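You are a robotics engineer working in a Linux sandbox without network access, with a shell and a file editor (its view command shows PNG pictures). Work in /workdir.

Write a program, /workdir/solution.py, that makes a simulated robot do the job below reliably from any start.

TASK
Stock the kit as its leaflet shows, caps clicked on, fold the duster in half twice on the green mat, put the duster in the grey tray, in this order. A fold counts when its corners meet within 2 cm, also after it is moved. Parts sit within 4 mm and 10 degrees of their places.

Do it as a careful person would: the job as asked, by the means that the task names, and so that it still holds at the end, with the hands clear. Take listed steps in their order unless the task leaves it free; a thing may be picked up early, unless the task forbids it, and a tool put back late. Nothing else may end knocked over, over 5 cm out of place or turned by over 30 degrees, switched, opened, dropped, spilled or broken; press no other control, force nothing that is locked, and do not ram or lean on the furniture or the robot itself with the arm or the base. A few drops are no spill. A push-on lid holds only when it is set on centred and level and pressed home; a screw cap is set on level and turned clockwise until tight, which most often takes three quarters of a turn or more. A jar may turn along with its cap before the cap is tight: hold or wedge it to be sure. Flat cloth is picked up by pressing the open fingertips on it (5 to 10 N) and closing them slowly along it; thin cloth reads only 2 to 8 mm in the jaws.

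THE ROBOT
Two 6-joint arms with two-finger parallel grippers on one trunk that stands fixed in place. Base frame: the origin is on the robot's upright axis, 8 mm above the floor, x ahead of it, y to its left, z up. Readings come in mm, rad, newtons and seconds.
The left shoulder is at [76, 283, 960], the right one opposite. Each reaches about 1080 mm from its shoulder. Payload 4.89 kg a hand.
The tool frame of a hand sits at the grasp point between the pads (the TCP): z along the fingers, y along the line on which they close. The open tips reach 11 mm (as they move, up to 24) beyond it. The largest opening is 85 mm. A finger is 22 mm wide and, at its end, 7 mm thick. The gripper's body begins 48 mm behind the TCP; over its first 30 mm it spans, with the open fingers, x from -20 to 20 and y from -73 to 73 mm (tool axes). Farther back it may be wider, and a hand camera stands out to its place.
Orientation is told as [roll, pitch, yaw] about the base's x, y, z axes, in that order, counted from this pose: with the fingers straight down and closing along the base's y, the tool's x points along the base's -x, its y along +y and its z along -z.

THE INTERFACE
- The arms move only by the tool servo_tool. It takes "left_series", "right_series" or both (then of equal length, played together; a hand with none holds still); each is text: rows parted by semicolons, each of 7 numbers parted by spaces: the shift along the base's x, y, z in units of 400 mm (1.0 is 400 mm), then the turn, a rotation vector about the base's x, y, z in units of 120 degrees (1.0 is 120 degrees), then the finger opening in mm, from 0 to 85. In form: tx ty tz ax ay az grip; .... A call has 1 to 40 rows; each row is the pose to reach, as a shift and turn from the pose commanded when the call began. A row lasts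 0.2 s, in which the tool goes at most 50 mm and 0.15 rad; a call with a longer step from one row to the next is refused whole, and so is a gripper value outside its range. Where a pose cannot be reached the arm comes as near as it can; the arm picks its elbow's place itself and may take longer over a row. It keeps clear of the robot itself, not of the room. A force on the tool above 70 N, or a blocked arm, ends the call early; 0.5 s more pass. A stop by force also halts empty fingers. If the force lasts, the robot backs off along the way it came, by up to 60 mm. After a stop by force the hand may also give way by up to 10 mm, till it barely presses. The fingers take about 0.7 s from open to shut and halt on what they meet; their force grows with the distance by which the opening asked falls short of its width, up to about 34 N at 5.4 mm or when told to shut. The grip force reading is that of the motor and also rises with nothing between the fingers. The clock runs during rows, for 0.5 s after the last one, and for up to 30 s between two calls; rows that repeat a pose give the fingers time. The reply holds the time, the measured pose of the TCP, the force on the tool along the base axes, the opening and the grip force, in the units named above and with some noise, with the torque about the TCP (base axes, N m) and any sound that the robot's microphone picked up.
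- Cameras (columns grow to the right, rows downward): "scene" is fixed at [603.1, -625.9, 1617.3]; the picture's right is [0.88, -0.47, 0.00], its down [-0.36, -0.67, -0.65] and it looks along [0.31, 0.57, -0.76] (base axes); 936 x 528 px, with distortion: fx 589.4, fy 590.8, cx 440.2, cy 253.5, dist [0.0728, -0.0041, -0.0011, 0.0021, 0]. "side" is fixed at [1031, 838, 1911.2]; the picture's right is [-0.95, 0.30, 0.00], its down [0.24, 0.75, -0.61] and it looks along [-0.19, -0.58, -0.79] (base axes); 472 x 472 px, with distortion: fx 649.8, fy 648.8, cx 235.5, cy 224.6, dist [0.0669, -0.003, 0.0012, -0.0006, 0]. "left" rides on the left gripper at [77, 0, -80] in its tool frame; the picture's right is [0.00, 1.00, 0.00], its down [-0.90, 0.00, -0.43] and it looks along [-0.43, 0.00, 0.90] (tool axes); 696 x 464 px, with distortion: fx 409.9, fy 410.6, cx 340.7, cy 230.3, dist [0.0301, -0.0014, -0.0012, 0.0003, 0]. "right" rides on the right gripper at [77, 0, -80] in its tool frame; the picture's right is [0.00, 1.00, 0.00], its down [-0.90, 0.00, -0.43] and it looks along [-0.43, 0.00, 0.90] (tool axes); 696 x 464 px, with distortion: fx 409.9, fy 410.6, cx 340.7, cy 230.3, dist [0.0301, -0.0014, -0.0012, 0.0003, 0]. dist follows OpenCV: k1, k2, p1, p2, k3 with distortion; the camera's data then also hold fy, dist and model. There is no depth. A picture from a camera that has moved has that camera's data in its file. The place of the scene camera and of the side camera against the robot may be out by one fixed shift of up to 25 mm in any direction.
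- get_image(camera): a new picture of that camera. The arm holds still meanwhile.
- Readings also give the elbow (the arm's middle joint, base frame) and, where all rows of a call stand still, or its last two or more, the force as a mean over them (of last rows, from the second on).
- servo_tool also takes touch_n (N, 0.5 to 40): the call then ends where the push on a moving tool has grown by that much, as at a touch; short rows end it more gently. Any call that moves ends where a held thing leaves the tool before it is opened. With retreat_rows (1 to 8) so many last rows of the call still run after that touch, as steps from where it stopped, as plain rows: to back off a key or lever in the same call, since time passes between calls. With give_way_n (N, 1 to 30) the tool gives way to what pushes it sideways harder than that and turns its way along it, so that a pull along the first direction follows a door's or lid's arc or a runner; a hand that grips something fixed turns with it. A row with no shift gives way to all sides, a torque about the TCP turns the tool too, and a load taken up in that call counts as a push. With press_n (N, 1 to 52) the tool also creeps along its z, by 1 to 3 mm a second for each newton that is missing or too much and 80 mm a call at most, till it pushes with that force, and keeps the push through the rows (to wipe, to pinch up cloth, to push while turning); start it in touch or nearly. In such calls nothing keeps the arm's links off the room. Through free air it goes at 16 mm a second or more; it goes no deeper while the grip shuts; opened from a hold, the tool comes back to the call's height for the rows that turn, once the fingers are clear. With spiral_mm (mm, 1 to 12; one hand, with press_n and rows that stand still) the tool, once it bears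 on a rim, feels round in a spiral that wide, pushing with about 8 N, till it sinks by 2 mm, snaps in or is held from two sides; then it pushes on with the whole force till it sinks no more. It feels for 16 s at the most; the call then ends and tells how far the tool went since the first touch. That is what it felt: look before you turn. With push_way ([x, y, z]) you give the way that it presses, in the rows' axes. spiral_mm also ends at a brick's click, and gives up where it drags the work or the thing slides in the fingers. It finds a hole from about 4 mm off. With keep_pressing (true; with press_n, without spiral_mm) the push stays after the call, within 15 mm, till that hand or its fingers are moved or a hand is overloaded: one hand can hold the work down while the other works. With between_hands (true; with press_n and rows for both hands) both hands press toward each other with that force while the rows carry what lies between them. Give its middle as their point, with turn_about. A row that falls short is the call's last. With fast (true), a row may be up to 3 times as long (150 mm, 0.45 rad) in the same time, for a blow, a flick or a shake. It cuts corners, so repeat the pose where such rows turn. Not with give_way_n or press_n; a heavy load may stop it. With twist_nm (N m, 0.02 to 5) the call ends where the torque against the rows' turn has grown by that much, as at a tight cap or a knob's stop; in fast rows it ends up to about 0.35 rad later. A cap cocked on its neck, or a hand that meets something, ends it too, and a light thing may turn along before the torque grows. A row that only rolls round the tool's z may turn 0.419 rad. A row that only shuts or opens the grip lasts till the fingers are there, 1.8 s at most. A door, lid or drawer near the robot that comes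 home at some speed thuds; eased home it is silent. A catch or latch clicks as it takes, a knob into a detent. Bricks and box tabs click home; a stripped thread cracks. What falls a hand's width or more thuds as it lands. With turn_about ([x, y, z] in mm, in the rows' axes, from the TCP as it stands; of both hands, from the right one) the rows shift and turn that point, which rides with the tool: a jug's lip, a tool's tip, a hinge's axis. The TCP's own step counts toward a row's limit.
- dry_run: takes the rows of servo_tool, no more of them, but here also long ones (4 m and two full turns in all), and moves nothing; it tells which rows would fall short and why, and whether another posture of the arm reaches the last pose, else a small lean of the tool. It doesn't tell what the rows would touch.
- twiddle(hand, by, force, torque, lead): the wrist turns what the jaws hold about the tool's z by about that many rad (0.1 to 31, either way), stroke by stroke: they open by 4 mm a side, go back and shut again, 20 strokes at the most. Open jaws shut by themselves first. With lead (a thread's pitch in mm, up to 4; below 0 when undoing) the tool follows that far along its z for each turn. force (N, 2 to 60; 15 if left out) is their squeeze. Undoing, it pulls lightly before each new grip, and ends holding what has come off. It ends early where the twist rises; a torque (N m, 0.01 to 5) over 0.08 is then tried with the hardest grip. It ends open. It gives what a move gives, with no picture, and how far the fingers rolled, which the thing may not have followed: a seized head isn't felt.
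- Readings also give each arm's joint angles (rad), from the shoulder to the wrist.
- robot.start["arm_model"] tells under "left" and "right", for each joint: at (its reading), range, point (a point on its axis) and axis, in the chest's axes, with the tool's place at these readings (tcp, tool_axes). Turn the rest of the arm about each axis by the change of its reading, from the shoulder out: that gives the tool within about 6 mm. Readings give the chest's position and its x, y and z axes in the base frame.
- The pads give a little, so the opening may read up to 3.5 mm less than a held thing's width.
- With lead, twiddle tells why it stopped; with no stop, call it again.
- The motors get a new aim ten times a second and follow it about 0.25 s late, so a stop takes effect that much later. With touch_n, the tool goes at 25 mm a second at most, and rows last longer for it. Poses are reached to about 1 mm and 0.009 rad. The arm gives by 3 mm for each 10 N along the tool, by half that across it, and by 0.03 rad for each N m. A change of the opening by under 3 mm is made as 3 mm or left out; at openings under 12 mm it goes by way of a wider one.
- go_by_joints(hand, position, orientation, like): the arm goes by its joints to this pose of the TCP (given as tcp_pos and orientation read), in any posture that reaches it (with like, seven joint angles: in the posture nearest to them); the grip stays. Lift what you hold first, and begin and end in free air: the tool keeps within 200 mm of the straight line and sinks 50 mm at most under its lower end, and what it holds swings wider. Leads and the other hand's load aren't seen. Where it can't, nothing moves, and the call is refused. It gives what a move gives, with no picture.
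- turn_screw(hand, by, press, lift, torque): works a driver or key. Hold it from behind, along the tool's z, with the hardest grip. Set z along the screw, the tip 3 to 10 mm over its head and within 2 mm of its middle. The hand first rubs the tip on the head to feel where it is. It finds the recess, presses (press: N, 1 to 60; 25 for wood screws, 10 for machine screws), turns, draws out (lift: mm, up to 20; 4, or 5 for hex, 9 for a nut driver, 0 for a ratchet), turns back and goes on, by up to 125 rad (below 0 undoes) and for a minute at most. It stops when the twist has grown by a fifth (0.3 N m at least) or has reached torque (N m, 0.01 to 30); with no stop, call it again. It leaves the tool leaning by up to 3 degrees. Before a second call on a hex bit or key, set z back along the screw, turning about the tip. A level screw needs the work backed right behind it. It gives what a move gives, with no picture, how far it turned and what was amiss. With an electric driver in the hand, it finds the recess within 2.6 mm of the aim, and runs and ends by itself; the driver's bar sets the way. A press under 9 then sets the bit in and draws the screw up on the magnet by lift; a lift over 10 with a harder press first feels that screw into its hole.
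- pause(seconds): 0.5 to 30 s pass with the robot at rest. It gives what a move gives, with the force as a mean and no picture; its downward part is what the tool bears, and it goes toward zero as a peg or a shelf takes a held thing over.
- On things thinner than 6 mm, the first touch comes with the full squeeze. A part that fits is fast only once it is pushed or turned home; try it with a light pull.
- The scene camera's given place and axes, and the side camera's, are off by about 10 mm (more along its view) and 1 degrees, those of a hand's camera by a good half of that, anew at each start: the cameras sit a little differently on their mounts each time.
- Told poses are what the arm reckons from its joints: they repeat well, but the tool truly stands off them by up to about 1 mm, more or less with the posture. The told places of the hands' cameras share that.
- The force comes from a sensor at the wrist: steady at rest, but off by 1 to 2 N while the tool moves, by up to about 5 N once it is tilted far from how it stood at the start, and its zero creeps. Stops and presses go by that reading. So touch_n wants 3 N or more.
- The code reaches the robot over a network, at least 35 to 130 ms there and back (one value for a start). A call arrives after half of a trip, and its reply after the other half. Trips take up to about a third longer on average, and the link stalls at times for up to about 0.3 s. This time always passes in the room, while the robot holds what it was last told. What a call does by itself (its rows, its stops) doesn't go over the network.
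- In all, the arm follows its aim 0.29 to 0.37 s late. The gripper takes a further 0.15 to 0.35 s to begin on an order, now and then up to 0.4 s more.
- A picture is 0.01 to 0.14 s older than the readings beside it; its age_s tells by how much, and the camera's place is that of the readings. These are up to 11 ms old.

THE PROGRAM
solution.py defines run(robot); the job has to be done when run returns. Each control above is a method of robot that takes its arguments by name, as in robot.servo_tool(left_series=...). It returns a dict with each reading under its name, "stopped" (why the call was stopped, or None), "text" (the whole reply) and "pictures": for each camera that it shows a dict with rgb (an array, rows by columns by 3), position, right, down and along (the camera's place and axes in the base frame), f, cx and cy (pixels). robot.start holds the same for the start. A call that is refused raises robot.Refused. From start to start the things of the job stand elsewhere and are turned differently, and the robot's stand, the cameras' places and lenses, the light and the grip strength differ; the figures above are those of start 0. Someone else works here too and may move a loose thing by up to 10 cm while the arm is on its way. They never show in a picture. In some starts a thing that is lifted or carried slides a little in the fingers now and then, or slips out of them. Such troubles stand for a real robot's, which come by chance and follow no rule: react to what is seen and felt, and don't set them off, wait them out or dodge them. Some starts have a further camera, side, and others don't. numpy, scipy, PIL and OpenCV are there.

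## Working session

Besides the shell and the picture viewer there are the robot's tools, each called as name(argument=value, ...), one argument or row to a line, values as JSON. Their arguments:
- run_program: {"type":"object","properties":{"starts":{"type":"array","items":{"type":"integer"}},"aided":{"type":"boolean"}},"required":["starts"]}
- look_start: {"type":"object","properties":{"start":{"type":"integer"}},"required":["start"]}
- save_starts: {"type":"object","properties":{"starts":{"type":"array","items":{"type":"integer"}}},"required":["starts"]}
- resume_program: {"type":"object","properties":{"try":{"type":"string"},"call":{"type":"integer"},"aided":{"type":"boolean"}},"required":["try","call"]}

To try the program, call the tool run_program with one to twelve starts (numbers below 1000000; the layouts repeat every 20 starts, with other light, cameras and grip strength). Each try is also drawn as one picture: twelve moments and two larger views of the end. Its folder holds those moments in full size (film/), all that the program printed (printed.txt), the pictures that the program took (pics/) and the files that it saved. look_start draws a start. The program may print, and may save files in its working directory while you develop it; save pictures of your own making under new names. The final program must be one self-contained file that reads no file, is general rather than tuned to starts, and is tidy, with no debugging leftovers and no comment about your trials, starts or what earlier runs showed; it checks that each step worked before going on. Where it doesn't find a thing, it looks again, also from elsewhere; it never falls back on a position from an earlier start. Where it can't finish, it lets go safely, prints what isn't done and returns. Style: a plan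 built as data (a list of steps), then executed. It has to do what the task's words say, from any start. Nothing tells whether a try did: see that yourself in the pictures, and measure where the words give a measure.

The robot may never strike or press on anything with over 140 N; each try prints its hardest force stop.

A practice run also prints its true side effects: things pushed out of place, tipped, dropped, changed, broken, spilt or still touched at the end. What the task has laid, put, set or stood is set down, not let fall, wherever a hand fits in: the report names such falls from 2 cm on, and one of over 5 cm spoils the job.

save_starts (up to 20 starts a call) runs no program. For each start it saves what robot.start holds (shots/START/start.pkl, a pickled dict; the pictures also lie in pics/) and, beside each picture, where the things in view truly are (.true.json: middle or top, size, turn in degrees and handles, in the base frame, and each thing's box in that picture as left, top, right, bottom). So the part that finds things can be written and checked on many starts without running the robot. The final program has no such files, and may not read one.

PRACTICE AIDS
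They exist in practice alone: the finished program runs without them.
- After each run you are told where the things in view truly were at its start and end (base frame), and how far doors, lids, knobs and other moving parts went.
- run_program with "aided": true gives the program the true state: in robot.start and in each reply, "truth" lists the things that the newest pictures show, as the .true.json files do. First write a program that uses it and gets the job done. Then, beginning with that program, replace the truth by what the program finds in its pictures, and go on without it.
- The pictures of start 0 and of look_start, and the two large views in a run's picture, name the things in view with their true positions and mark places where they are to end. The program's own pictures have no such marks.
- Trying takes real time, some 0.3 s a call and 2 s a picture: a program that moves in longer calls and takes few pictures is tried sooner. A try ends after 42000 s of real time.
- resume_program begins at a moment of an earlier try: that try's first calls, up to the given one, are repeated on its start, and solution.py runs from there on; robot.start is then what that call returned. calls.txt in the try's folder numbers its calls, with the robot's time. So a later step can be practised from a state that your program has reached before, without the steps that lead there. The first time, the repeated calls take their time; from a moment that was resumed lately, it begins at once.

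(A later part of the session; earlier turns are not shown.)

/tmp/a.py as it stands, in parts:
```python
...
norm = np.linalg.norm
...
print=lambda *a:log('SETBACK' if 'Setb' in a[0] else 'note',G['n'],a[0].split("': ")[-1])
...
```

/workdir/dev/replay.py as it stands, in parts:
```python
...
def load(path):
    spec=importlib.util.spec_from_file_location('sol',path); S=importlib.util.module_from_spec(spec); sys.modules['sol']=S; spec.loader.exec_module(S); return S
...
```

run_program(
  starts=[5062,5023,5065,5074,5020,5013,5035,5083,5085,5008,5010,5012],
)

```text
start 5062: the program ran to its end; ended at 792 s after 477 calls; force stops 0; side effects: none; picture: runs/085_start5062/film.png
truly, at the start (base frame, mm): contact cleaner bottle middle [907.0, 378.0, 768.0], turned -166.0 degrees; screen cleaner bottle middle [1021.0, 310.0, 768.0], turned 39.0 degrees; swab tube middle [981.0, 368.0, 768.0], turned 114.0 degrees; soft brush middle [880.0, 225.0, 786.0], turned -92.0 degrees; brass brush middle [940.0, 222.0, 786.0], turned -92.0 degrees; contact pen middle [1000.0, 220.0, 783.0], turned -92.0 degrees; bottle cap middle [765.0, 303.0, 737.0], turned -81.0 degrees; bottle cap middle [845.0, 315.0, 737.0], turned -167.0 degrees; bottle cap middle [710.0, 404.0, 737.0], turned 50.0 degrees; pen cap middle [691.0, 210.0, 737.0], turned -172.0 degrees; duster middle [822.0, -283.0, 730.0], its own corners [[641.0, -136.0, 730.0], [666.0, -463.0, 729.0], [1000.0, -424.0, 729.0], [974.0, -124.0, 729.0]], 96% lying open; green mat top [822.0, -308.0, 728.0], turned -94.0 degrees; grey tray top [780.0, 55.0, 732.0], turned -94.0 degrees; small microphone middle [717.0, 475.0, 742.0], turned -97.0 degrees; spare battery pack middle [710.0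, 596.0, 771.0], turned -94.0 degrees; cleaning kit middle [812.0, 53.0, 748.0], turned -94.0 degrees
truly, at the end (base frame, mm): contact cleaner bottle middle [935.0, 140.0, 776.0], turned 150.0 degrees; screen cleaner bottle middle [933.0, 94.0, 776.0], turned -39.0 degrees; swab tube middle [930.0, 52.0, 776.0], turned 36.0 degrees; soft brush middle [928.0, 17.0, 788.0], turned -170.0 degrees; brass brush middle [926.0, -14.0, 788.0], turned -49.0 degrees; contact pen middle [923.0, -51.0, 785.0], turned -68.0 degrees; bottle cap middle [935.0, 140.0, 813.0], turned -112.0 degrees; bottle cap middle [933.0, 94.0, 813.0], turned 133.0 degrees; bottle cap middle [930.0, 52.0, 813.0], turned 28.0 degrees; pen cap middle [923.0, -51.0, 826.0], turned -139.0 degrees; duster middle [772.0, 43.0, 735.0], its own corners [[694.0, -37.0, 732.0], [694.0, -41.0, 737.0], [697.0, -40.0, 736.0], [701.0, -39.0, 734.0]], 26% lying open; green mat top [822.0, -308.0, 728.0], turned -94.0 degrees; grey tray top [780.0, 55.0, 732.0], turned -94.0 degrees; spare battery pack middle [710.0, 596.0, 771.0], turned -94.0 degrees; small microphone middle [717.0, 475.0, 742.0], turned -97.0 degrees; spare battery pack middle [762.0, 593.0, 771.0], turned -94.0 degrees
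Setback in the step 'fit the bottle cap at socket 1': the bottle cap is not in the jaws
Setback in the step 'fit the bottle cap at socket 3': the left hand was held up: stopped in row 8 (left hand): the held thing left the tool; the commanded pose is now the measured one
The job is done.

start 5023: the program ran to its end; ended at 670 s after 398 calls; force stops 0; side effects: none; picture: runs/085_start5023/film.png
truly, at the start (base frame, mm): contact cleaner bottle middle [849.0, 398.0, 767.0], turned -55.0 degrees; screen cleaner bottle middle [1027.0, 440.0, 767.0], turned 22.0 degrees; swab tube middle [1012.0, 321.0, 767.0], turned -166.0 degrees; soft brush middle [944.0, 276.0, 785.0], turned -101.0 degrees; brass brush middle [1003.0, 265.0, 785.0], turned -101.0 degrees; contact pen middle [1062.0, 253.0, 782.0], turned -101.0 degrees; bottle cap middle [707.0, 362.0, 736.0], turned -75.0 degrees; bottle cap middle [882.0, 320.0, 736.0], turned -37.0 degrees; bottle cap middle [896.0, 444.0, 736.0], turned 9.0 degrees; pen cap middle [755.0, 313.0, 736.0], turned 5.0 degrees; duster middle [813.0, -206.0, 729.0], its own corners [[654.0, -36.0, 729.0], [634.0, -363.0, 728.0], [970.0, -370.0, 728.0], [985.0, -69.0, 728.0]], 96% lying open; green mat top [805.0, -227.0, 727.0], turned -102.0 degrees; grey tray top [813.0, 139.0, 731.0], turned -102.0 degrees; small microphone middle [809.0, 564.0, 741.0], turned -105.0 degrees; small microphone middle [918.0, 541.0, 741.0], turned -100.0 degrees; brush holder middle [1003.0, 265.0, 741.0], turned -101.0 degrees
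truly, at the end (base frame, mm): contact cleaner bottle middle [979.0, 200.0, 775.0], turned -19.0 degrees; screen cleaner bottle middle [969.0, 156.0, 775.0], turned 65.0 degrees; swab tube middle [962.0, 115.0, 775.0], turned -178.0 degrees; soft brush middle [955.0, 82.0, 787.0], turned -59.0 degrees; brass brush middle [948.0, 50.0, 787.0], turned -53.0 degrees; contact pen middle [941.0, 14.0, 784.0], turned -61.0 degrees; bottle cap middle [962.0, 115.0, 812.0], turned -140.0 degrees; bottle cap middle [969.0, 156.0, 812.0], turned -104.0 degrees; bottle cap middle [979.0, 200.0, 812.0], turned -20.0 degrees; pen cap middle [941.0, 14.0, 825.0], turned 168.0 degrees; duster middle [803.0, 130.0, 734.0], its own corners [[718.0, 62.0, 732.0], [713.0, 61.0, 736.0], [717.0, 58.0, 734.0], [721.0, 58.0, 733.0]], 26% lying open; green mat top [805.0, -227.0, 727.0], turned -102.0 degrees; grey tray top [813.0, 139.0, 731.0], turned -102.0 degrees
The job is done.

start 5065: the program ran to its end; ended at 712 s after 420 calls; force stops 0; side effects: none; picture: runs/085_start5065/film.png
truly, at the start (base frame, mm): contact cleaner bottle middle [786.0, 231.0, 766.0], turned 11.0 degrees; screen cleaner bottle middle [932.0, 5.0, 766.0], turned 143.0 degrees; swab tube middle [862.0, 59.0, 766.0], turned 100.0 degrees; soft brush middle [796.0, 15.0, 784.0], turned -120.0 degrees; brass brush middle [848.0, -15.0, 784.0], turned -120.0 degrees; contact pen middle [900.0, -45.0, 781.0], turned -120.0 degrees; bottle cap middle [579.0, 52.0, 735.0], turned 127.0 degrees; bottle cap middle [950.0, 86.0, 735.0], turned -17.0 degrees; bottle cap middle [773.0, 97.0, 735.0], turned -143.0 degrees; pen cap middle [712.0, 82.0, 735.0], turned 11.0 degrees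; duster middle [533.0, -455.0, 728.0], its own corners [[430.0, -246.0, 728.0], [317.0, -554.0, 727.0], [637.0, -657.0, 727.0], [738.0, -373.0, 727.0]], 97% lying open; green mat top [533.0, -444.0, 726.0], turned -121.0 degrees; grey tray top [664.0, -102.0, 730.0], turned -121.0 degrees; cleaning kit middle [692.0, -119.0, 746.0], turned -121.0 degrees; small microphone middle [803.0, 299.0, 741.0], turned -124.0 degrees; brush holder middle [848.0, -15.0, 740.0], turned -120.0 degrees
truly, at the end (base frame, mm): contact cleaner bottle middle [841.0, -100.0, 774.0], turned -30.0 degrees; screen cleaner bottle middle [817.0, -140.0, 774.0], turned -114.0 degrees; swab tube middle [795.0, -175.0, 774.0], turned 64.0 degrees; soft brush middle [778.0, -204.0, 786.0], turned 162.0 degrees; brass brush middle [762.0, -232.0, 786.0], turned -78.0 degrees; contact pen middle [742.0, -263.0, 783.0], turned -65.0 degrees; bottle cap middle [795.0, -175.0, 811.0], turned 68.0 degrees; bottle cap middle [817.0, -140.0, 811.0], turned -106.0 degrees; bottle cap middle [841.0, -100.0, 811.0], turned -173.0 degrees; pen cap middle [742.0, -263.0, 825.0], turned 153.0 degrees; duster middle [654.0, -105.0, 733.0], its own corners [[551.0, -143.0, 731.0], [545.0, -142.0, 735.0], [549.0, -145.0, 734.0], [554.0, -147.0, 732.0]], 27% lying open; green mat top [533.0, -444.0, 726.0], turned -121.0 degrees; grey tray top [664.0, -102.0, 730.0], turned -121.0 degrees
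The job is done.

start 5074: the program ran to its end; ended at 649 s after 391 calls; force stops 0; side effects: none; picture: runs/085_start5074/film.png
truly, at the start (base frame, mm): contact cleaner bottle middle [599.0, 296.0, 768.0], turned 92.0 degrees; screen cleaner bottle middle [677.0, 326.0, 768.0], turned -157.0 degrees; swab tube middle [993.0, 234.0, 768.0], turned -75.0 degrees; soft brush middle [761.0, 297.0, 786.0], turned -134.0 degrees; brass brush middle [805.0, 255.0, 786.0], turned -134.0 degrees; contact pen middle [848.0, 214.0, 783.0], turned -134.0 degrees; bottle cap middle [920.0, 228.0, 737.0], turned -73.0 degrees; bottle cap middle [688.0, 391.0, 737.0], turned -21.0 degrees; bottle cap middle [558.0, 163.0, 737.0], turned 77.0 degrees; pen cap middle [800.0, 372.0, 737.0], turned -98.0 degrees; duster middle [668.0, -270.0, 730.0], its own corners [[521.0, -89.0, 730.0], [480.0, -414.0, 729.0], [814.0, -443.0, 729.0], [849.0, -144.0, 729.0]], 96% lying open; green mat top [660.0, -294.0, 728.0], turned -105.0 degrees; grey tray top [689.0, 70.0, 732.0], turned -105.0 degrees; brush holder middle [805.0, 255.0, 742.0], turned -134.0 degrees; cleaning kit middle [720.0, 62.0, 748.0], turned -105.0 degrees; small microphone middle [707.0, 495.0, 743.0], turned -108.0 degrees
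truly, at the end (base frame, mm): contact cleaner bottle middle [857.0, 123.0, 776.0], turned 81.0 degrees; screen cleaner bottle middle [846.0, 78.0, 776.0], turned -109.0 degrees; swab tube middle [835.0, 39.0, 776.0], turned -171.0 degrees; soft brush middle [827.0, 5.0, 788.0], turned 135.0 degrees; brass brush middle [819.0, -26.0, 788.0], turned -85.0 degrees; contact pen middle [809.0, -61.0, 785.0], turned -61.0 degrees; bottle cap middle [857.0, 123.0, 813.0], turned -84.0 degrees; bottle cap middle [846.0, 78.0, 813.0], turned 9.0 degrees; bottle cap middle [835.0, 39.0, 813.0], turned 4.0 degrees; pen cap middle [809.0, -61.0, 826.0], turned -143.0 degrees; duster middle [683.0, 64.0, 735.0], its own corners [[591.0, -2.0, 733.0], [592.0, -6.0, 738.0], [595.0, -3.0, 736.0], [597.0, -3.0, 734.0]], 26% lying open; green mat top [660.0, -294.0, 728.0], turned -105.0 degrees; grey tray top [689.0, 70.0, 732.0], turned -105.0 degrees; spare battery pack middle [723.0, 615.0, 771.0], turned -105.0 degrees; small microphone middle [707.0, 495.0, 743.0], turned -108.0 degrees; spare battery pack middle [773.0, 601.0, 771.0], turned -105.0 degrees
The job is done.

start 5020: the program ran to its end; ended at 710 s after 414 calls; force stops 0; side effects: none; picture: runs/085_start5020/film.png
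truly, at the start (base frame, mm): contact cleaner bottle middle [867.0, 388.0, 767.0], turned -110.0 degrees; screen cleaner bottle middle [700.0, 399.0, 767.0], turned 166.0 degrees; swab tube middle [634.0, 312.0, 767.0], turned -170.0 degrees; soft brush middle [887.0, 308.0, 785.0], turned -92.0 degrees; brass brush middle [947.0, 306.0, 785.0], turned -92.0 degrees; contact pen middle [1007.0, 304.0, 782.0], turned -92.0 degrees; bottle cap middle [629.0, 193.0, 736.0], turned 13.0 degrees; bottle cap middle [672.0, 468.0, 736.0], turned 161.0 degrees; bottle cap middle [738.0, 324.0, 736.0], turned 155.0 degrees; pen cap middle [684.0, 312.0, 736.0], turned -120.0 degrees; duster middle [854.0, -247.0, 730.0], its own corners [[657.0, -123.0, 729.0], [721.0, -444.0, 729.0], [1047.0, -366.0, 729.0], [986.0, -71.0, 729.0]], 97% lying open; green mat top [854.0, -247.0, 728.0], turned -89.0 degrees; grey tray top [781.0, 111.0, 731.0], turned -89.0 degrees; small microphone middle [683.0, 525.0, 742.0], turned -92.0 degrees; small microphone middle [795.0, 527.0, 742.0], turned -87.0 degrees; spare battery pack middle [665.0, 644.0, 770.0], turned -89.0 degrees
truly, at the end (base frame, mm): contact cleaner bottle middle [929.0, 209.0, 775.0], turned -98.0 degrees; screen cleaner bottle middle [929.0, 163.0, 775.0], turned 82.0 degrees; swab tube middle [931.0, 121.0, 775.0], turned 109.0 degrees; soft brush middle [932.0, 87.0, 787.0], turned -176.0 degrees; brass brush middle [933.0, 54.0, 787.0], turned 178.0 degrees; contact pen middle [933.0, 19.0, 784.0], turned -72.0 degrees; bottle cap middle [929.0, 163.0, 813.0], turned -35.0 degrees; bottle cap middle [931.0, 121.0, 813.0], turned 47.0 degrees; bottle cap middle [929.0, 209.0, 813.0], turned 126.0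 degrees; pen cap middle [933.0, 19.0, 826.0], turned -127.0 degrees; duster middle [769.0, 106.0, 735.0], its own corners [[697.0, 23.0, 732.0], [693.0, 19.0, 737.0], [698.0, 20.0, 735.0], [702.0, 20.0, 734.0]], 26% lying open; green mat top [854.0, -247.0, 728.0], turned -89.0 degrees; grey tray top [781.0, 111.0, 731.0], turned -89.0 degrees; spare battery pack middle [665.0, 644.0, 770.0], turned -89.0 degrees; small microphone middle [683.0, 525.0, 742.0], turned -92.0 degrees; spare battery pack middle [717.0, 645.0, 770.0], turned -89.0 degrees
The job is done.

start 5013: the program ran to its end; ended at 708 s after 406 calls; force stops 0; side effects: none; picture: runs/085_start5013/film.png
truly, at the start (base frame, mm): contact cleaner bottle middle [957.0, 414.0, 766.0], turned 115.0 degrees; screen cleaner bottle middle [807.0, 367.0, 766.0], turned -23.0 degrees; swab tube middle [1098.0, 319.0, 766.0], turned -154.0 degrees; soft brush middle [945.0, 252.0, 784.0], turned -97.0 degrees; brass brush middle [1004.0, 245.0, 784.0], turned -97.0 degrees; contact pen middle [1064.0, 237.0, 781.0], turned -97.0 degrees; bottle cap middle [914.0, 328.0, 735.0], turned 20.0 degrees; bottle cap middle [781.0, 437.0, 735.0], turned 105.0 degrees; bottle cap middle [789.0, 284.0, 735.0], turned -23.0 degrees; pen cap middle [1016.0, 309.0, 735.0], turned -173.0 degrees; duster middle [845.0, -266.0, 729.0], its own corners [[677.0, -105.0, 728.0], [675.0, -432.0, 728.0], [1011.0, -421.0, 728.0], [1010.0, -119.0, 728.0]], 97% lying open; green mat top [846.0, -266.0, 727.0], turned -100.0 degrees; grey tray top [846.0, 100.0, 730.0], turned -100.0 degrees; small microphone middle [831.0, 525.0, 741.0], turned -103.0 degrees; spare battery pack middle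 [837.0, 645.0, 769.0], turned -100.0 degrees; spare battery pack middle [889.0, 636.0, 769.0], turned -100.0 degrees
truly, at the end (base frame, mm): contact cleaner bottle middle [1010.0, 166.0, 774.0], turned 124.0 degrees; screen cleaner bottle middle [1001.0, 120.0, 774.0], turned 68.0 degrees; swab tube middle [994.0, 80.0, 774.0], turned -106.0 degrees; soft brush middle [989.0, 46.0, 786.0], turned -67.0 degrees; brass brush middle [983.0, 15.0, 786.0], turned -100.0 degrees; contact pen middle [976.0, -20.0, 783.0], turned -77.0 degrees; bottle cap middle [1010.0, 166.0, 812.0], turned 1.0 degrees; bottle cap middle [994.0, 80.0, 812.0], turned 33.0 degrees; bottle cap middle [1001.0, 120.0, 812.0], turned -72.0 degrees; pen cap middle [976.0, -20.0, 825.0], turned -135.0 degrees; duster middle [837.0, 90.0, 734.0], its own corners [[754.0, 19.0, 731.0], [748.0, 17.0, 736.0], [752.0, 16.0, 734.0], [758.0, 17.0, 733.0]], 26% lying open; green mat top [846.0, -266.0, 727.0], turned -100.0 degrees; grey tray top [846.0, 100.0, 730.0], turned -100.0 degrees
The job is done.

start 5035: the program ran to its end; ended at 750 s after 420 calls; force stops 0; side effects: none; picture: runs/085_start5035/film.png
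truly, at the start (base frame, mm): contact cleaner bottle middle [660.0, 254.0, 767.0], turned -4.0 degrees; screen cleaner bottle middle [595.0, 168.0, 767.0], turned -52.0 degrees; swab tube middle [739.0, 215.0, 767.0], turned 67.0 degrees; soft brush middle [807.0, 264.0, 785.0], turned -89.0 degrees; brass brush middle [867.0, 266.0, 785.0], turned -89.0 degrees; contact pen middle [927.0, 267.0, 782.0], turned -89.0 degrees; bottle cap middle [644.0, 346.0, 736.0], turned 113.0 degrees; bottle cap middle [711.0, 392.0, 736.0], turned 151.0 degrees; bottle cap middle [785.0, 397.0, 736.0], turned -122.0 degrees; pen cap middle [999.0, 341.0, 736.0], turned -83.0 degrees; duster middle [907.0, -286.0, 729.0], its own corners [[698.0, -183.0, 729.0], [795.0, -496.0, 728.0], [1112.0, -384.0, 729.0], [1020.0, -97.0, 728.0]], 96% lying open; green mat top [896.0, -303.0, 728.0], turned -82.0 degrees; grey tray top [780.0, 44.0, 731.0], turned -82.0 degrees; small microphone middle [632.0, 442.0, 742.0], turned -85.0 degrees; small microphone middle [743.0, 458.0, 742.0], turned -80.0 degrees; tall battery pack middle [754.0, 581.0, 789.0], turned -82.0 degrees
truly, at the end (base frame, mm): contact cleaner bottle middle [914.0, 158.0, 775.0], turned -4.0 degrees; screen cleaner bottle middle [922.0, 112.0, 775.0], turned -107.0 degrees; swab tube middle [927.0, 71.0, 775.0], turned 20.0 degrees; soft brush middle [933.0, 37.0, 787.0], turned -154.0 degrees; brass brush middle [937.0, 6.0, 787.0], turned -65.0 degrees; contact pen middle [942.0, -30.0, 784.0], turned -68.0 degrees; bottle cap middle [922.0, 112.0, 812.0], turned 59.0 degrees; bottle cap middle [927.0, 71.0, 812.0], turned 84.0 degrees; bottle cap middle [914.0, 158.0, 812.0], turned -161.0 degrees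; pen cap middle [942.0, -30.0, 826.0], turned 160.0 degrees; duster middle [773.0, 36.0, 735.0], its own corners [[719.0, -58.0, 732.0], [706.0, -51.0, 737.0], [712.0, -62.0, 735.0], [716.0, -59.0, 734.0]], 26% lying open; green mat top [896.0, -303.0, 728.0], turned -82.0 degrees; grey tray top [780.0, 44.0, 731.0], turned -82.0 degrees; spare battery pack middle [600.0, 559.0, 770.0], turned -82.0 degrees; spare battery pack middle [651.0, 566.0, 770.0], turned -82.0 degrees; small microphone middle [632.0, 442.0, 742.0], turned -85.0 degrees
The job is done.

start 5083: the program ran to its end; ended at 757 s after 455 calls; force stops 0; side effects: none; picture: runs/085_start5083/film.png
truly, at the start (base frame, mm): contact cleaner bottle middle [849.0, 398.0, 768.0], turned -55.0 degrees; screen cleaner bottle middle [1027.0, 440.0, 768.0], turned 22.0 degrees; swab tube middle [1012.0, 321.0, 768.0], turned -166.0 degrees; soft brush middle [944.0, 276.0, 786.0], turned -101.0 degrees; brass brush middle [1003.0, 265.0, 786.0], turned -101.0 degrees; contact pen middle [1062.0, 253.0, 783.0], turned -101.0 degrees; bottle cap middle [707.0, 362.0, 737.0], turned -75.0 degrees; bottle cap middle [882.0, 320.0, 737.0], turned -37.0 degrees; bottle cap middle [896.0, 444.0, 737.0], turned 9.0 degrees; pen cap middle [755.0, 313.0, 737.0], turned 5.0 degrees; duster middle [813.0, -206.0, 730.0], its own corners [[654.0, -36.0, 730.0], [634.0, -363.0, 729.0], [970.0, -370.0, 729.0], [985.0, -69.0, 729.0]], 96% lying open; green mat top [805.0, -227.0, 728.0], turned -102.0 degrees; grey tray top [813.0, 139.0, 732.0], turned -102.0 degrees
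truly, at the end (base frame, mm): contact cleaner bottle middle [978.0, 201.0, 776.0], turned -19.0 degrees; screen cleaner bottle middle [970.0, 156.0, 776.0], turned 64.0 degrees; swab tube middle [962.0, 115.0, 776.0], turned -178.0 degrees; soft brush middle [955.0, 82.0, 788.0], turned -59.0 degrees; brass brush middle [949.0, 50.0, 788.0], turned -52.0 degrees; contact pen middle [942.0, 15.0, 785.0], turned -64.0 degrees; bottle cap middle [962.0, 115.0, 813.0], turned 147.0 degrees; bottle cap middle [978.0, 201.0, 813.0], turned -55.0 degrees; bottle cap middle [970.0, 156.0, 813.0], turned -75.0 degrees; pen cap middle [942.0, 15.0, 826.0], turned -168.0 degrees; duster middle [802.0, 128.0, 735.0], its own corners [[714.0, 61.0, 733.0], [710.0, 61.0, 737.0], [714.0, 57.0, 735.0], [720.0, 58.0, 734.0]], 26% lying open; green mat top [805.0, -227.0, 728.0], turned -102.0 degrees; grey tray top [813.0, 139.0, 732.0], turned -102.0 degrees
Setback in the step 'fit the bottle cap at socket 2': the bottle cap is not in the jaws
The job is done.

start 5085: the program ran to its end; ended at 737 s after 451 calls; force stops 0; side effects: none; picture: runs/085_start5085/film.png
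truly, at the start (base frame, mm): contact cleaner bottle middle [786.0, 231.0, 765.0], turned 11.0 degrees; screen cleaner bottle middle [932.0, 5.0, 765.0], turned 143.0 degrees; swab tube middle [862.0, 59.0, 765.0], turned 100.0 degrees; soft brush middle [796.0, 15.0, 783.0], turned -120.0 degrees; brass brush middle [848.0, -15.0, 783.0], turned -120.0 degrees; contact pen middle [900.0, -45.0, 780.0], turned -120.0 degrees; bottle cap middle [579.0, 52.0, 734.0], turned 127.0 degrees; bottle cap middle [950.0, 86.0, 734.0], turned -17.0 degrees; bottle cap middle [773.0, 97.0, 734.0], turned -143.0 degrees; pen cap middle [712.0, 82.0, 734.0], turned 11.0 degrees; duster middle [533.0, -455.0, 727.0], its own corners [[430.0, -246.0, 727.0], [317.0, -554.0, 726.0], [637.0, -657.0, 726.0], [738.0, -373.0, 726.0]], 97% lying open; green mat top [533.0, -444.0, 725.0], turned -121.0 degrees; grey tray top [664.0, -102.0, 729.0], turned -121.0 degrees; brush holder middle [848.0, -15.0, 739.0], turned -120.0 degrees; small microphone middle [803.0, 299.0, 740.0], turned -124.0 degrees; cleaning kit middle [692.0, -119.0, 745.0], turned -121.0 degrees
truly, at the end (base frame, mm): contact cleaner bottle middle [841.0, -100.0, 773.0], turned -31.0 degrees; screen cleaner bottle middle [817.0, -140.0, 773.0], turned -111.0 degrees; swab tube middle [796.0, -175.0, 773.0], turned 70.0 degrees; soft brush middle [778.0, -205.0, 785.0], turned 162.0 degrees; brass brush middle [762.0, -232.0, 785.0], turned -80.0 degrees; contact pen middle [743.0, -263.0, 782.0], turned -68.0 degrees; bottle cap middle [796.0, -175.0, 810.0], turned 68.0 degrees; bottle cap middle [817.0, -140.0, 810.0], turned -99.0 degrees; bottle cap middle [841.0, -100.0, 810.0], turned -168.0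 degrees; pen cap middle [743.0, -263.0, 824.0], turned 171.0 degrees; duster middle [655.0, -108.0, 732.0], its own corners [[550.0, -146.0, 730.0], [548.0, -148.0, 735.0], [552.0, -150.0, 733.0], [557.0, -150.0, 732.0]], 26% lying open; green mat top [533.0, -444.0, 725.0], turned -121.0 degrees; grey tray top [664.0, -102.0, 729.0], turned -121.0 degrees
Setback in the step 'fit the swab tube at socket 3': the left hand was held up: stopped in row 3 (left hand): the held thing left the tool; the commanded pose is now the measured one
The job is done.

start 5008: the program ran to its end; ended at 659 s after 410 calls; force stops 0; side effects: none; picture: runs/085_start5008/film.png
truly, at the start (base frame, mm): contact cleaner bottle middle [588.0, 429.0, 773.0], turned 37.0 degrees; screen cleaner bottle middle [489.0, 293.0, 773.0], turned -172.0 degrees; swab tube middle [487.0, 402.0, 773.0], turned -144.0 degrees; soft brush middle [670.0, 255.0, 791.0], turned -74.0 degrees; brass brush middle [727.0, 272.0, 791.0], turned -74.0 degrees; contact pen middle [785.0, 289.0, 788.0], turned -74.0 degrees; bottle cap middle [782.0, 366.0, 742.0], turned -128.0 degrees; bottle cap middle [608.0, 345.0, 742.0], turned 3.0 degrees; bottle cap middle [609.0, 251.0, 742.0], turned -161.0 degrees; pen cap middle [553.0, 362.0, 742.0], turned 36.0 degrees; duster middle [641.0, -256.0, 735.0], its own corners [[444.0, -130.0, 735.0], [507.0, -452.0, 734.0], [833.0, -375.0, 734.0], [774.0, -80.0, 734.0]], 97% lying open; green mat top [641.0, -282.0, 733.0], turned -89.0 degrees; grey tray top [568.0, 77.0, 737.0], turned -89.0 degrees; small microphone middle [581.0, 493.0, 748.0], turned -87.0 degrees; small microphone middle [693.0, 495.0, 748.0], turned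 -85.0 degrees; tall battery pack middle [607.0, 613.0, 795.0], turned -89.0 degrees
truly, at the end (base frame, mm): contact cleaner bottle middle [715.0, 174.0, 781.0], turned 13.0 degrees; screen cleaner bottle middle [717.0, 129.0, 781.0], turned 116.0 degrees; swab tube middle [717.0, 87.0, 781.0], turned 120.0 degrees; soft brush middle [718.0, 52.0, 793.0], turned -140.0 degrees; brass brush middle [719.0, 20.0, 793.0], turned -133.0 degrees; contact pen middle [720.0, -16.0, 790.0], turned -152.0 degrees; bottle cap middle [715.0, 174.0, 818.0], turned 154.0 degrees; bottle cap middle [717.0, 87.0, 818.0], turned -69.0 degrees; bottle cap middle [717.0, 129.0, 818.0], turned 139.0 degrees; pen cap middle [720.0, -16.0, 832.0], turned -125.0 degrees; duster middle [561.0, 69.0, 740.0], its own corners [[493.0, -18.0, 738.0], [491.0, -22.0, 742.0], [496.0, -22.0, 741.0], [499.0, -22.0, 739.0]], 26% lying open; green mat top [641.0, -282.0, 733.0], turned -89.0 degrees; grey tray top [568.0, 77.0, 737.0], turned -89.0 degrees; spare battery pack middle [451.0, 609.0, 776.0], turned -89.0 degrees; spare battery pack middle [503.0, 611.0, 776.0], turned -89.0 degrees; spare battery pack middle [555.0, 612.0, 776.0], turned -89.0 degrees
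The job is done.

start 5010: the program ran to its end; ended at 690 s after 391 calls; force stops 0; side effects: none; picture: runs/085_start5010/film.png
truly, at the start (base frame, mm): contact cleaner bottle middle [713.0, 219.0, 772.0], turned 66.0 degrees; screen cleaner bottle middle [917.0, 216.0, 772.0], turned -80.0 degrees; swab tube middle [872.0, 149.0, 772.0], turned -129.0 degrees; soft brush middle [765.0, 110.0, 790.0], turned -106.0 degrees; brass brush middle [823.0, 93.0, 790.0], turned -106.0 degrees; contact pen middle [880.0, 76.0, 787.0], turned -106.0 degrees; bottle cap middle [650.0, 214.0, 741.0], turned 172.0 degrees; bottle cap middle [638.0, 115.0, 741.0], turned -44.0 degrees; bottle cap middle [586.0, 118.0, 741.0], turned -67.0 degrees; pen cap middle [565.0, -3.0, 741.0], turned 73.0 degrees; duster middle [700.0, -451.0, 734.0], its own corners [[545.0, -277.0, 734.0], [518.0, -603.0, 733.0], [853.0, -618.0, 733.0], [876.0, -317.0, 733.0]], 96% lying open; green mat top [695.0, -442.0, 732.0], turned -102.0 degrees; grey tray top [708.0, -77.0, 736.0], turned -102.0 degrees; small microphone middle [708.0, 348.0, 747.0], turned -105.0 degrees; cleaning kit middle [739.0, -84.0, 752.0], turned -102.0 degrees; brush holder middle [823.0, 93.0, 746.0], turned -106.0 degrees
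truly, at the end (base frame, mm): contact cleaner bottle middle [874.0, -17.0, 780.0], turned 50.0 degrees; screen cleaner bottle middle [864.0, -61.0, 780.0], turned -165.0 degrees; swab tube middle [855.0, -102.0, 780.0], turned -141.0 degrees; soft brush middle [848.0, -136.0, 792.0], turned -173.0 degrees; brass brush middle [842.0, -166.0, 792.0], turned -95.0 degrees; contact pen middle [834.0, -203.0, 789.0], turned -94.0 degrees; bottle cap middle [864.0, -61.0, 817.0], turned 105.0 degrees; bottle cap middle [874.0, -17.0, 817.0], turned -44.0 degrees; bottle cap middle [855.0, -102.0, 817.0], turned -133.0 degrees; pen cap middle [834.0, -203.0, 830.0], turned -170.0 degrees; duster middle [699.0, -85.0, 739.0], its own corners [[613.0, -156.0, 737.0], [609.0, -158.0, 741.0], [615.0, -159.0, 740.0], [620.0, -159.0, 738.0]], 26% lying open; green mat top [695.0, -442.0, 732.0], turned -102.0 degrees; grey tray top [708.0, -77.0, 736.0], turned -102.0 degrees; spare battery pack middle [719.0, 468.0, 775.0], turned -102.0 degrees; spare battery pack middle [769.0, 457.0, 775.0], turned -102.0 degrees; small microphone middle [708.0, 348.0, 747.0], turned -105.0 degrees
The job is done.

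start 5012: the program ran to its end; ended at 695 s after 399 calls; force stops 0; side effects: none; picture: runs/085_start5012/film.png
truly, at the start (base frame, mm): contact cleaner bottle middle [540.0, 505.0, 766.0], turned -143.0 degrees; screen cleaner bottle middle [668.0, 554.0, 766.0], turned 175.0 degrees; swab tube middle [608.0, 555.0, 766.0], turned 59.0 degrees; soft brush middle [689.0, 410.0, 784.0], turned -78.0 degrees; brass brush middle [748.0, 422.0, 784.0], turned -78.0 degrees; contact pen middle [806.0, 434.0, 781.0], turned -78.0 degrees; bottle cap middle [484.0, 244.0, 735.0], turned -153.0 degrees; bottle cap middle [577.0, 452.0, 735.0], turned 100.0 degrees; bottle cap middle [524.0, 413.0, 735.0], turned 31.0 degrees; pen cap middle [629.0, 453.0, 735.0], turned -89.0 degrees; duster middle [776.0, -107.0, 728.0], its own corners [[565.0, -7.0, 728.0], [668.0, -318.0, 727.0], [982.0, -200.0, 727.0], [886.0, 85.0, 727.0]], 97% lying open; green mat top [779.0, -133.0, 726.0], turned -80.0 degrees; grey tray top [652.0, 210.0, 730.0], turned -80.0 degrees; small microphone middle [491.0, 603.0, 741.0], turned -83.0 degrees; spare battery pack middle [455.0, 718.0, 769.0], turned -80.0 degrees; small microphone middle [601.0, 622.0, 741.0], turned -78.0 degrees
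truly, at the end (base frame, mm): contact cleaner bottle middle [783.0, 329.0, 774.0], turned -167.0 degrees; screen cleaner bottle middle [791.0, 283.0, 774.0], turned 90.0 degrees; swab tube middle [798.0, 243.0, 774.0], turned -43.0 degrees; soft brush middle [804.0, 208.0, 786.0], turned -156.0 degrees; brass brush middle [811.0, 176.0, 786.0], turned -145.0 degrees; contact pen middle [816.0, 141.0, 783.0], turned -156.0 degrees; bottle cap middle [798.0, 243.0, 811.0], turned 153.0 degrees; bottle cap middle [783.0, 329.0, 811.0], turned 45.0 degrees; bottle cap middle [791.0, 283.0, 811.0], turned -34.0 degrees; pen cap middle [816.0, 141.0, 824.0], turned -70.0 degrees; duster middle [649.0, 199.0, 733.0], its own corners [[596.0, 101.0, 731.0], [595.0, 97.0, 736.0], [600.0, 98.0, 734.0], [603.0, 100.0, 732.0]], 26% lying open; green mat top [779.0, -133.0, 726.0], turned -80.0 degrees; grey tray top [652.0, 210.0, 730.0], turned -80.0 degrees; small microphone middle [491.0, 603.0, 741.0], turned -83.0 degrees; spare battery pack middle [455.0, 718.0, 769.0], turned -80.0 degrees; small microphone middle [601.0, 622.0, 741.0], turned -78.0 degrees
The job is done.
```

```bash
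cd /workdir && cat > /tmp/fk.py <<'E'
import pickle, numpy as np
from scipy.spatial.transform import Rotation as Ro
from scipy.optimize import minimize
s=pickle.load(open('shots/4084/start.pkl','rb')); m=s['arm_model']['left']
print(type(m), m.keys() if isinstance(m,dict) else len(m))
J=m['joints'] if 'joints' in m else None
chest=np.array(s['chest position']); 
def fk(q):
    p=np.array(m['tcp'],float); R=np.array(m['tool_axes'],float)
    for j,a in list(zip(J,q))[::-1]:
        T=Ro.from_rotvec(np.array(j['axis'])*(a-j['at'])).as_matrix(); o=np.array(j['point'])
        p=o+T@(p-o); R=R@T.T
    return p+chest,R
cap=np.array([1132,197,738.])
rng=np.random.default_rng(0)
for name,pt in (('TCP',(0,0,0)),('pad 14',(0,0,14)),('very tip',(0,0,24.3)),('tip corner',(11,0,24.3))):
    best=min((minimize(lambda q:np.linalg.norm(fk(q)[0]+np.array(pt)@fk(q)[1]-cap),np.array([j['at'] for j in J])+rng.normal(0,1,6)) for _ in range(25)),key=lambda r:r.fun)
    print(name,'falls short by',round(best.fun,1),'tool z',fk(best.x)[1][2].round(2))
E
python3 /tmp/fk.py; cat src/70_cloth* | sed -n 1,400p | grep -n "def \|look(" ; cat dev/c1.py dev/gap.py
```

```text
<class 'dict'> dict_keys(['at', 'range', 'point', 'axis', 'slides', 'tcp', 'tool_axes'])
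16:def patch_corners(shots, frame, colour):
32:def sides(corners):
37:def centred(corners):
43:def between(left, right):
48:def corner_near(shot, guess, outward, sideways):
59:def notch_near(shot, guess, outward, sideways):
72:def edge_near(shot, guess, outward, reach=24):
83:def overlap_gap(shot, edge, inward):
95:def tool_at(hand, tips, opening, hinge=None):
100:def shortfall(hand, place):
105:def homeward(hand, place):
109:def level_tips(hand, tips):
114:def leant(axes, back=0.0, left=0.0):
119:def course(frame, *offsets):
127:    def __init__(self, rig, bench):
132:    def overview(self, frame, offsets, distance, tilt=0.1):
139:            shots.append(self.rig.look("right"))
142:    def find(self):
158:    def inspect(self, frame, spread=70, distance=380):
163:    def expect(self, shares, state):
169:    def move(self, ways, step=45):
178:    def look_from(self, hand, tips):
180:        return self.rig.look(hand)
182:    def rub(self, hand, openings, drift, force):
191:    def stroke(self, hand, spot, drift):
198:    def pinch(self, hand, tips, inward, sweep=0, squeezes=3):
215:    def couple(self, left, right, span=None):
223:    def carry(self, frames, step):
228:    def leave(self, frame, opening):
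235:    def lay_double(self, spine, end, run_up):
243:    def draw_near(self):
257:    def check_unmoved(self):
267:    def take_side(self, hand):
277:    def check_pleat(self, tips):
292:    def fold_once(self):
310:    def take_open_side(self, middle, axes):
332:    def take_middle(self):
348:    def fold_again(self):
362:    def take_spine(self):
378:    def stow(self):
396:    def square_up(self, floor):
LEAFLET=[]; TRIES=1
import sys,glob,re; from tr import *
rows=[]
for run in sys.argv[1:]:
  for d in sorted(glob.glob(f'/workdir/runs/{run}_*')):
    try: rec=pickle.load(open(d+'/rec.pkl','rb')); M=frame(rec)
    except Exception: continue
    L=open(d+'/log.txt').read().split('\n')
    g=[(i,float(l.split()[2])) for i,l in enumerate(L) if l.startswith('note p')]
    if not g: continue
    I=[l for l in L[g[-1][0]:] if l.startswith('insp')]; P=[l.split()[3] for l in L[g[0][0]:] if l.startswith(' pinch') and I and int(l.split()[1])<int(I[0].split()[1])]
    H=[r for name,kw,r in rec if name=='pause' and kw['seconds']==1]
    if not I or len(H)<2: continue
    C=M.inverse(np.array([t for t in H[1]['truth'] if t['name']=='duster'][0]['own_corners']))
    rows.append((g[-1][1],f"{d.split('/')[-1].replace('_start',':')[1:]} g{'/'.join('%.0f'%x for _,x in g)} o{C[0,0]-C[3,0]:.0f} ={re.search(r' all ([0-9]+)',I[0])[1]}"+(' P'+','.join(P) if len(P)>2 else '')))
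print(' | '.join(r[1] for r in sorted(rows)))Traceback (most recent call last):
  File "/tmp/fk.py", line 17, in <module>
    best=min((minimize(lambda q:np.linalg.norm(fk(q)[0]+np.array(pt)@fk(q)[1]-cap),np.array([j['at'] for j in J])+rng.normal(0,1,6)) for _ in range(25)),key=lambda r:r.fun)
  File "/tmp/fk.py", line 17, in <genexpr>
    best=min((minimize(lambda q:np.linalg.norm(fk(q)[0]+np.array(pt)@fk(q)[1]-cap),np.array([j['at'] for j in J])+rng.normal(0,1,6)) for _ in range(25)),key=lambda r:r.fun)
                                                                                                              ^
TypeError: 'NoneType' object is not iterable
```

```bash
cd /workdir && sed -i "s/^J=.*/J=[dict(at=a,axis=x,point=p) for a,x,p in zip(m['at'],m['axis'],m['point']) if x is not None and np.linalg.norm(x)>0.5]; print(len(J), m['range'], m['tool_axes'])/; s/rng.normal(0,1,6)/rng.normal(0,1,len(J))/" /tmp/fk.py && python3 /tmp/fk.py; cat dev/ten.py; cat dev/c_common.py | head -80
```

```text
<class 'dict'> dict_keys(['at', 'range', 'point', 'axis', 'slides', 'tcp', 'tool_axes'])
6 [[-2.96706, 2.96706], [-1.65806, 1.95477], [0.0, 0.0], [0.03491, 2.86234], [-1.15192, 4.76475], [-2.96706, 2.96706], [-3.05433, 3.05433]] [[-1.0, -0.0011, -0.0003], [-0.0011, 1.0, -0.0002], [0.0003, -0.0002, -1.0]]
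TCP falls short by 27.4 tool z [ 0.82 -0.13 -0.56]
pad 14 falls short by 14.4 tool z [ 0.83 -0.14 -0.54]
very tip falls short by 4.8 tool z [ 0.84 -0.14 -0.53]
tip corner falls short by 0.7 tool z [ 0.82 -0.13 -0.56]
import sys,glob; from tr import *
for run in sys.argv[1:]:
  for d in sorted(glob.glob(f'/workdir/runs/{run}_*')):
    try: rec=pickle.load(open(d+'/rec.pkl','rb')); M=frame(rec)
    except Exception: continue
    out=[]
    for n,(name,kw,r) in enumerate(rec):
        if name=='pause' and kw['seconds']==1:
            l,rt=(M(tips(r,h,M)) for h in S.HANDS); u=S.unit(l-rt)
            C=np.array([t for t in r['truth'] if t['name']=='duster'][0]['own_corners'])
            out.append(f"span {S.norm(l-rt):.0f} T {-np.dot(r['left_ft_force'],u):.1f} {np.dot(r['right_ft_force'],u):.1f} w {r['left_gripper_width']} {r['right_gripper_width']} off {f((C[[0,1]]-C[[3,2]])@-u)}")
    al=[l.split(' all ')[1].split()[0]+'/'+l.split(' top ')[1].split()[0] for l in open(d+'/log.txt') if l.startswith('insp')]
    print(d.split('/')[-1],' | '.join(out[1:]),al[-2:])
def dtruth(d):
    L=tfind(G['T'],'duster')
    if not L: return 'no truth'
    t=L[0]; C=d.mat.inverse(np.array(t['own_corners'])); K=d.mat.inverse(np.array(t['corners']))
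    D=norm(C[:,None]-C,axis=2); own=d.mat.inverse(d.corners)
    err=[(o-K[norm(K-o,axis=1).argmin()])[:2].round().astype(int).tolist() for o in own]
    return f"own {C.round().astype(int).tolist()} f1 {D[0,3]:.0f} {D[1,2]:.0f} all {D.max():.0f} top {t['top_z']-d.mat.p[2]:.0f} open {t['lies_open']} sides {sides(d.corners).round().astype(int).tolist()} err {err}".replace(', ',',')
@after(Duster,'find')
def _(r,d): m=tfind(G['T'],'green mat'); log('find',G['n'],(d.mat.p-m[0]['top']).round(1) if m else '',round(d.mat_size),round(d.size),dtruth(d))
@after(Duster,'inspect')
def _(r,d,*a): log('insp',G['n'],dtruth(d))
@after(Duster,'pinch')
def _(r,d,hand,*a,**k): log(' pinch',G['n'],hand,d.rig.width(hand),d.mat.inverse(r.p).round())
@after(Duster,'rub')
def _(r,d,hand,gaps,*a):
    if gaps[-1]==0 and d.rig.width(hand)>6: log('  wad',G['n'],hand,d.rig.width(hand))
@after(globals(),'overlap_gap')
def _(r,*a): log('note p',r)

@after(globals(),'notch_near')
def _(r,shot,g,o,s):
    L=tfind(G['T'],'duster'); C=np.array(L[0]['own_corners']) if L else np.zeros((4,3)); W=-np.array([o,s]).T; f=lambda v:str((v@W).round().astype(int).tolist()).replace(' ','')
    log('note N',f(r[0]-r[1]),'=%.0f='%norm(C[:,None]-C,axis=2).max(),f(C[1:]-C[0]))
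@after(globals(),'corner_near')
def _(r,shot,g,o,s): log('note c%d,%d'%((r-g)@o,(r-g)@s))
_cp=Duster.check_pleat
def _cp2(d,tips):
    global patch_corners
    old=patch_corners
    def pc(*a):
        c=old(*a); L=tfind(G['T'],'duster'); C=np.array(L[0]['own_corners']) if L else np.zeros((4,3))
        log('note gath %.0f true_len %.0f'%(sides(d.corners)[3]-sides(c)[3],norm(C[0]-C[3]))); return c
    patch_corners=pc
    try: return _cp(d,tips)
    finally: patch_corners=old
Duster.check_pleat=_cp2
```

```bash
cd /workdir && sed -n 1,95p src/40_parts*; grep -n "^[A-Z_, ]* = " src/30_kit*; cat dev/b.sh dev/b1.py dev/full.py; ls dev
```

```text
# --------------------------------------------------------------------------------- the parts

@dataclass(frozen=True)
class Kind:
    """A sort of part. Its coloured body and its head are (height, radius) pairs from its foot."""
    name: str
    colour: str
    body: tuple
    head: tuple
    keep_free: float
    sunk: float = 0

    @property
    def radius(self):
        return max(radius for _, radius in self.body)

    @property
    def barrel(self):
        return max(height for height, radius in self.body if radius > 0.8 * self.radius)

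    @property
    def length(self):
        return (self.body + self.head)[-1][0]


HOLDER_FLOOR = 6
NECK = ((68, 6.2), (78, 6.2), (80, 4.1))
BRISTLES = ((88, 5), (104, 5.5))
FLASK = ((0, 15), (1.5, 16), (60, 16), (68, 8))
HANDLE = ((0, 6), (1.5, 7), (75, 7), (78, 6))
WHITE = Kind("white bottle", "white", FLASK, NECK, 38)
TEAL = Kind("teal bottle", "teal", FLASK, NECK, 38)
TUBE = Kind("swab tube", "purple", ((0, 11), (1.5, 12), (60, 12), (68, 7.7)), NECK, 38)
SOFT = Kind("red brush", "red", HANDLE, BRISTLES, 50, 22)
BRASS = Kind("yellow brush", "yellow", HANDLE, BRISTLES, 50, 22)
PEN = Kind("pen", "black", ((0, 8), (1.5, 9), (78, 9)), ((86, 5.5), (98, 1)), 50, 22)
CAP = Kind("bottle cap", "orange", ((0, 10.5), (1, 11), (16, 11), (18, 9.5)), (), 1.5)
PEN_CAP = Kind("pen cap", "blue", ((0, 9), (21, 9), (25, 7.3)), (), -1)
SOCKETS = [Kind("socket", "dark", ((0, radius),), (), 0) for radius in SOCKET_RADIUS]


@dataclass(eq=False)
class Part:
    """A part whose pose has its origin at the foot and z toward the head."""
    kind: Kind
    pose: Pose

    @property
    def upright(self):
        return self.pose.axis[2] > 0.95

    @property
    def middle(self):
        return self.pose(Z * self.kind.barrel / 2)

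    def reversed(self):
        return Part(self.kind, self.pose.turned(np.pi * self.pose.R[:, 0], self.middle))

    def body(self, sunk):
        """What shows of the body when it stands that deep in a hole, with the gap round it."""
        mouth = [(sunk, self.kind.radius + 1)] if sunk else []
        return self.pose(lathe(mouth + [ring for ring in self.kind.body if ring[0] >= sunk], 48))

    def solid(self):
        return self.pose(lathe(self.kind.body + self.kind.head))


def floor_at(kit, points):
    """The height of what a thing would rest on there: table, tray or socket block."""
    x, y, _ = np.moveaxis(kit.inverse(points), -1, 0)
    block = ROW[2] * (np.abs(x - ROW[0]) < 33)
    return kit.p[2] + (np.abs(y) < 120) * np.where(np.abs(x) < 118, TRAY_FLOOR, block)


def likeness(shots, kind, feet, axis, sunk):
    """For trial places of a part, how well its colour fills its outline and ends there."""
    spots = [(share, angle) for share in (0, 0.25, 0.5, 0.75, 1) for angle in (0, np.pi)]
    spots += [(0, -np.pi * k / 4) for k in (1, 2, 3)]
    spots += [] if kind.head else [(1, np.pi * k / 4) for k in (1, 2, 3)]
    shares, angles = np.array(spots).T[..., None, None]
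    spine = feet + axis * (sunk + shares * (kind.barrel - sunk))
    contrasts = []
    for shot in shots:
        sight = unit(spine[4] - shot.pose.p)
        across = unit(np.cross(axis, sight))
        across, along = across * np.cos(angles), np.cross(sight, across) * np.sin(angles)
        rim = spine + kind.radius * (across + along * np.abs(sight @ axis)[:, None])
        mask, outward = shot.mask(kind.colour), 2.5 * (across + along)
        rays, top = rim + outward - shot.pose.p, spine[8] - shot.pose.p
        slope = rays @ axis + 1e-9
        behind_top = norm(rays * (top @ axis / slope)[..., None] - top, axis=-1) < kind.radius + 1
        contrast = shot.at(mask, rim - outward) - shot.at(mask, rim + outward)
        contrasts.append(np.where(behind_top, np.nan, contrast))
    contrasts = np.vstack(contrasts)
    return np.nansum(contrasts, 0) / (np.isfinite(contrasts).sum(0) + 0.7 * len(spots))
3:SOCKET_Y = np.array([94.0, 48, 6, -28, -60, -96])
4:SOCKET_RADIUS = np.array([17.0, 17, 13, 8, 8, 10])
5:ROW = np.array([150.0, 0, 39.5])
6:SOCKET_FLOOR, TRAY_FLOOR, TRAY_SIZE = 8, 4, 224
7:RIMS = np.array([ROW + Y * y + lathe([(0, r)], 64) for y, r in zip(SOCKET_Y, SOCKET_RADIUS)])
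8:PADS = np.array([[[6.5, y, 10.3], [-6.5, y, 10.3], [-9.7, y, 9], [-11, y, 5.8], [-11, y, -10],
10:SEARCH_HEIGHT = 770
11:CALIBRATION_VIEWS = {"left": [(330, 0.3, 0, 1.2), (330, 0.3, 0, -1.2), (230, 0.5, 0, 0)],
#!/bin/bash
cd /workdir; if [ -z "$1" ]; then cat src/*.py > solution.py; else cat src/*.py dev/tail_common.py "${@/#/dev/}" > solution.py; fi; python3 -m py_compile solution.py; wc -l solution.py
_bp=build_plan
def build_plan(rig): return _bp(rig)[:-4]

print=lambda *a:log('SETBACK' if 'Setb' in a[0] else 'note',G['n'],a[0].split("': ")[-1])
_run=run
def run(robot):
    robot=Recorder(robot)
    try: _run(robot); robot.get_image(camera='scene')
    except Exception: log('FAIL',G['n'],traceback.format_exc()[-600:])
    finally: robot.save()
arms.py
b.sh
b1.py
c.sh
c1.py
c2.py
c3.py
c4.py
c5.py
c6.py
c7.py
c_common.py
calls.py
clean_v1.py
clean_v2.py
crop.py
cs.py
e1.py
e2.py
e3.py
e4.py
ed.py
ev1.py
ev2.py
ev3.py
ev5.py
full.py
gap.py
gat.py
geo.py
grab.py
last.sh
lib0.py
mm.py
mont.py
pics.py
replay.py
s1.py
s2.py
s3.py
s4.py
s5.py
s6.py
show.sh
slips.py
st.py
state.py
t1.py
t10.py
t11.py
t12.py
t13.py
t14.py
t15.py
t16.py
t17.py
t18.py
t19.py
t2.py
t20.py
t21.py
t22.py
t23.py
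t24.py
t25.py
t26.py
t27.py
t28.py
t29.py
t3.py
t30.py
t31.py
t32.py
t33.py
t34.py
t35.py
t4.py
t5.py
t6.py
t7.py
t8.py
t9.py
tail_common.py
tb.py
ten.py
tr.py
truth.py
undef.py
var.py
variants.py
x.py
zoom.py
```

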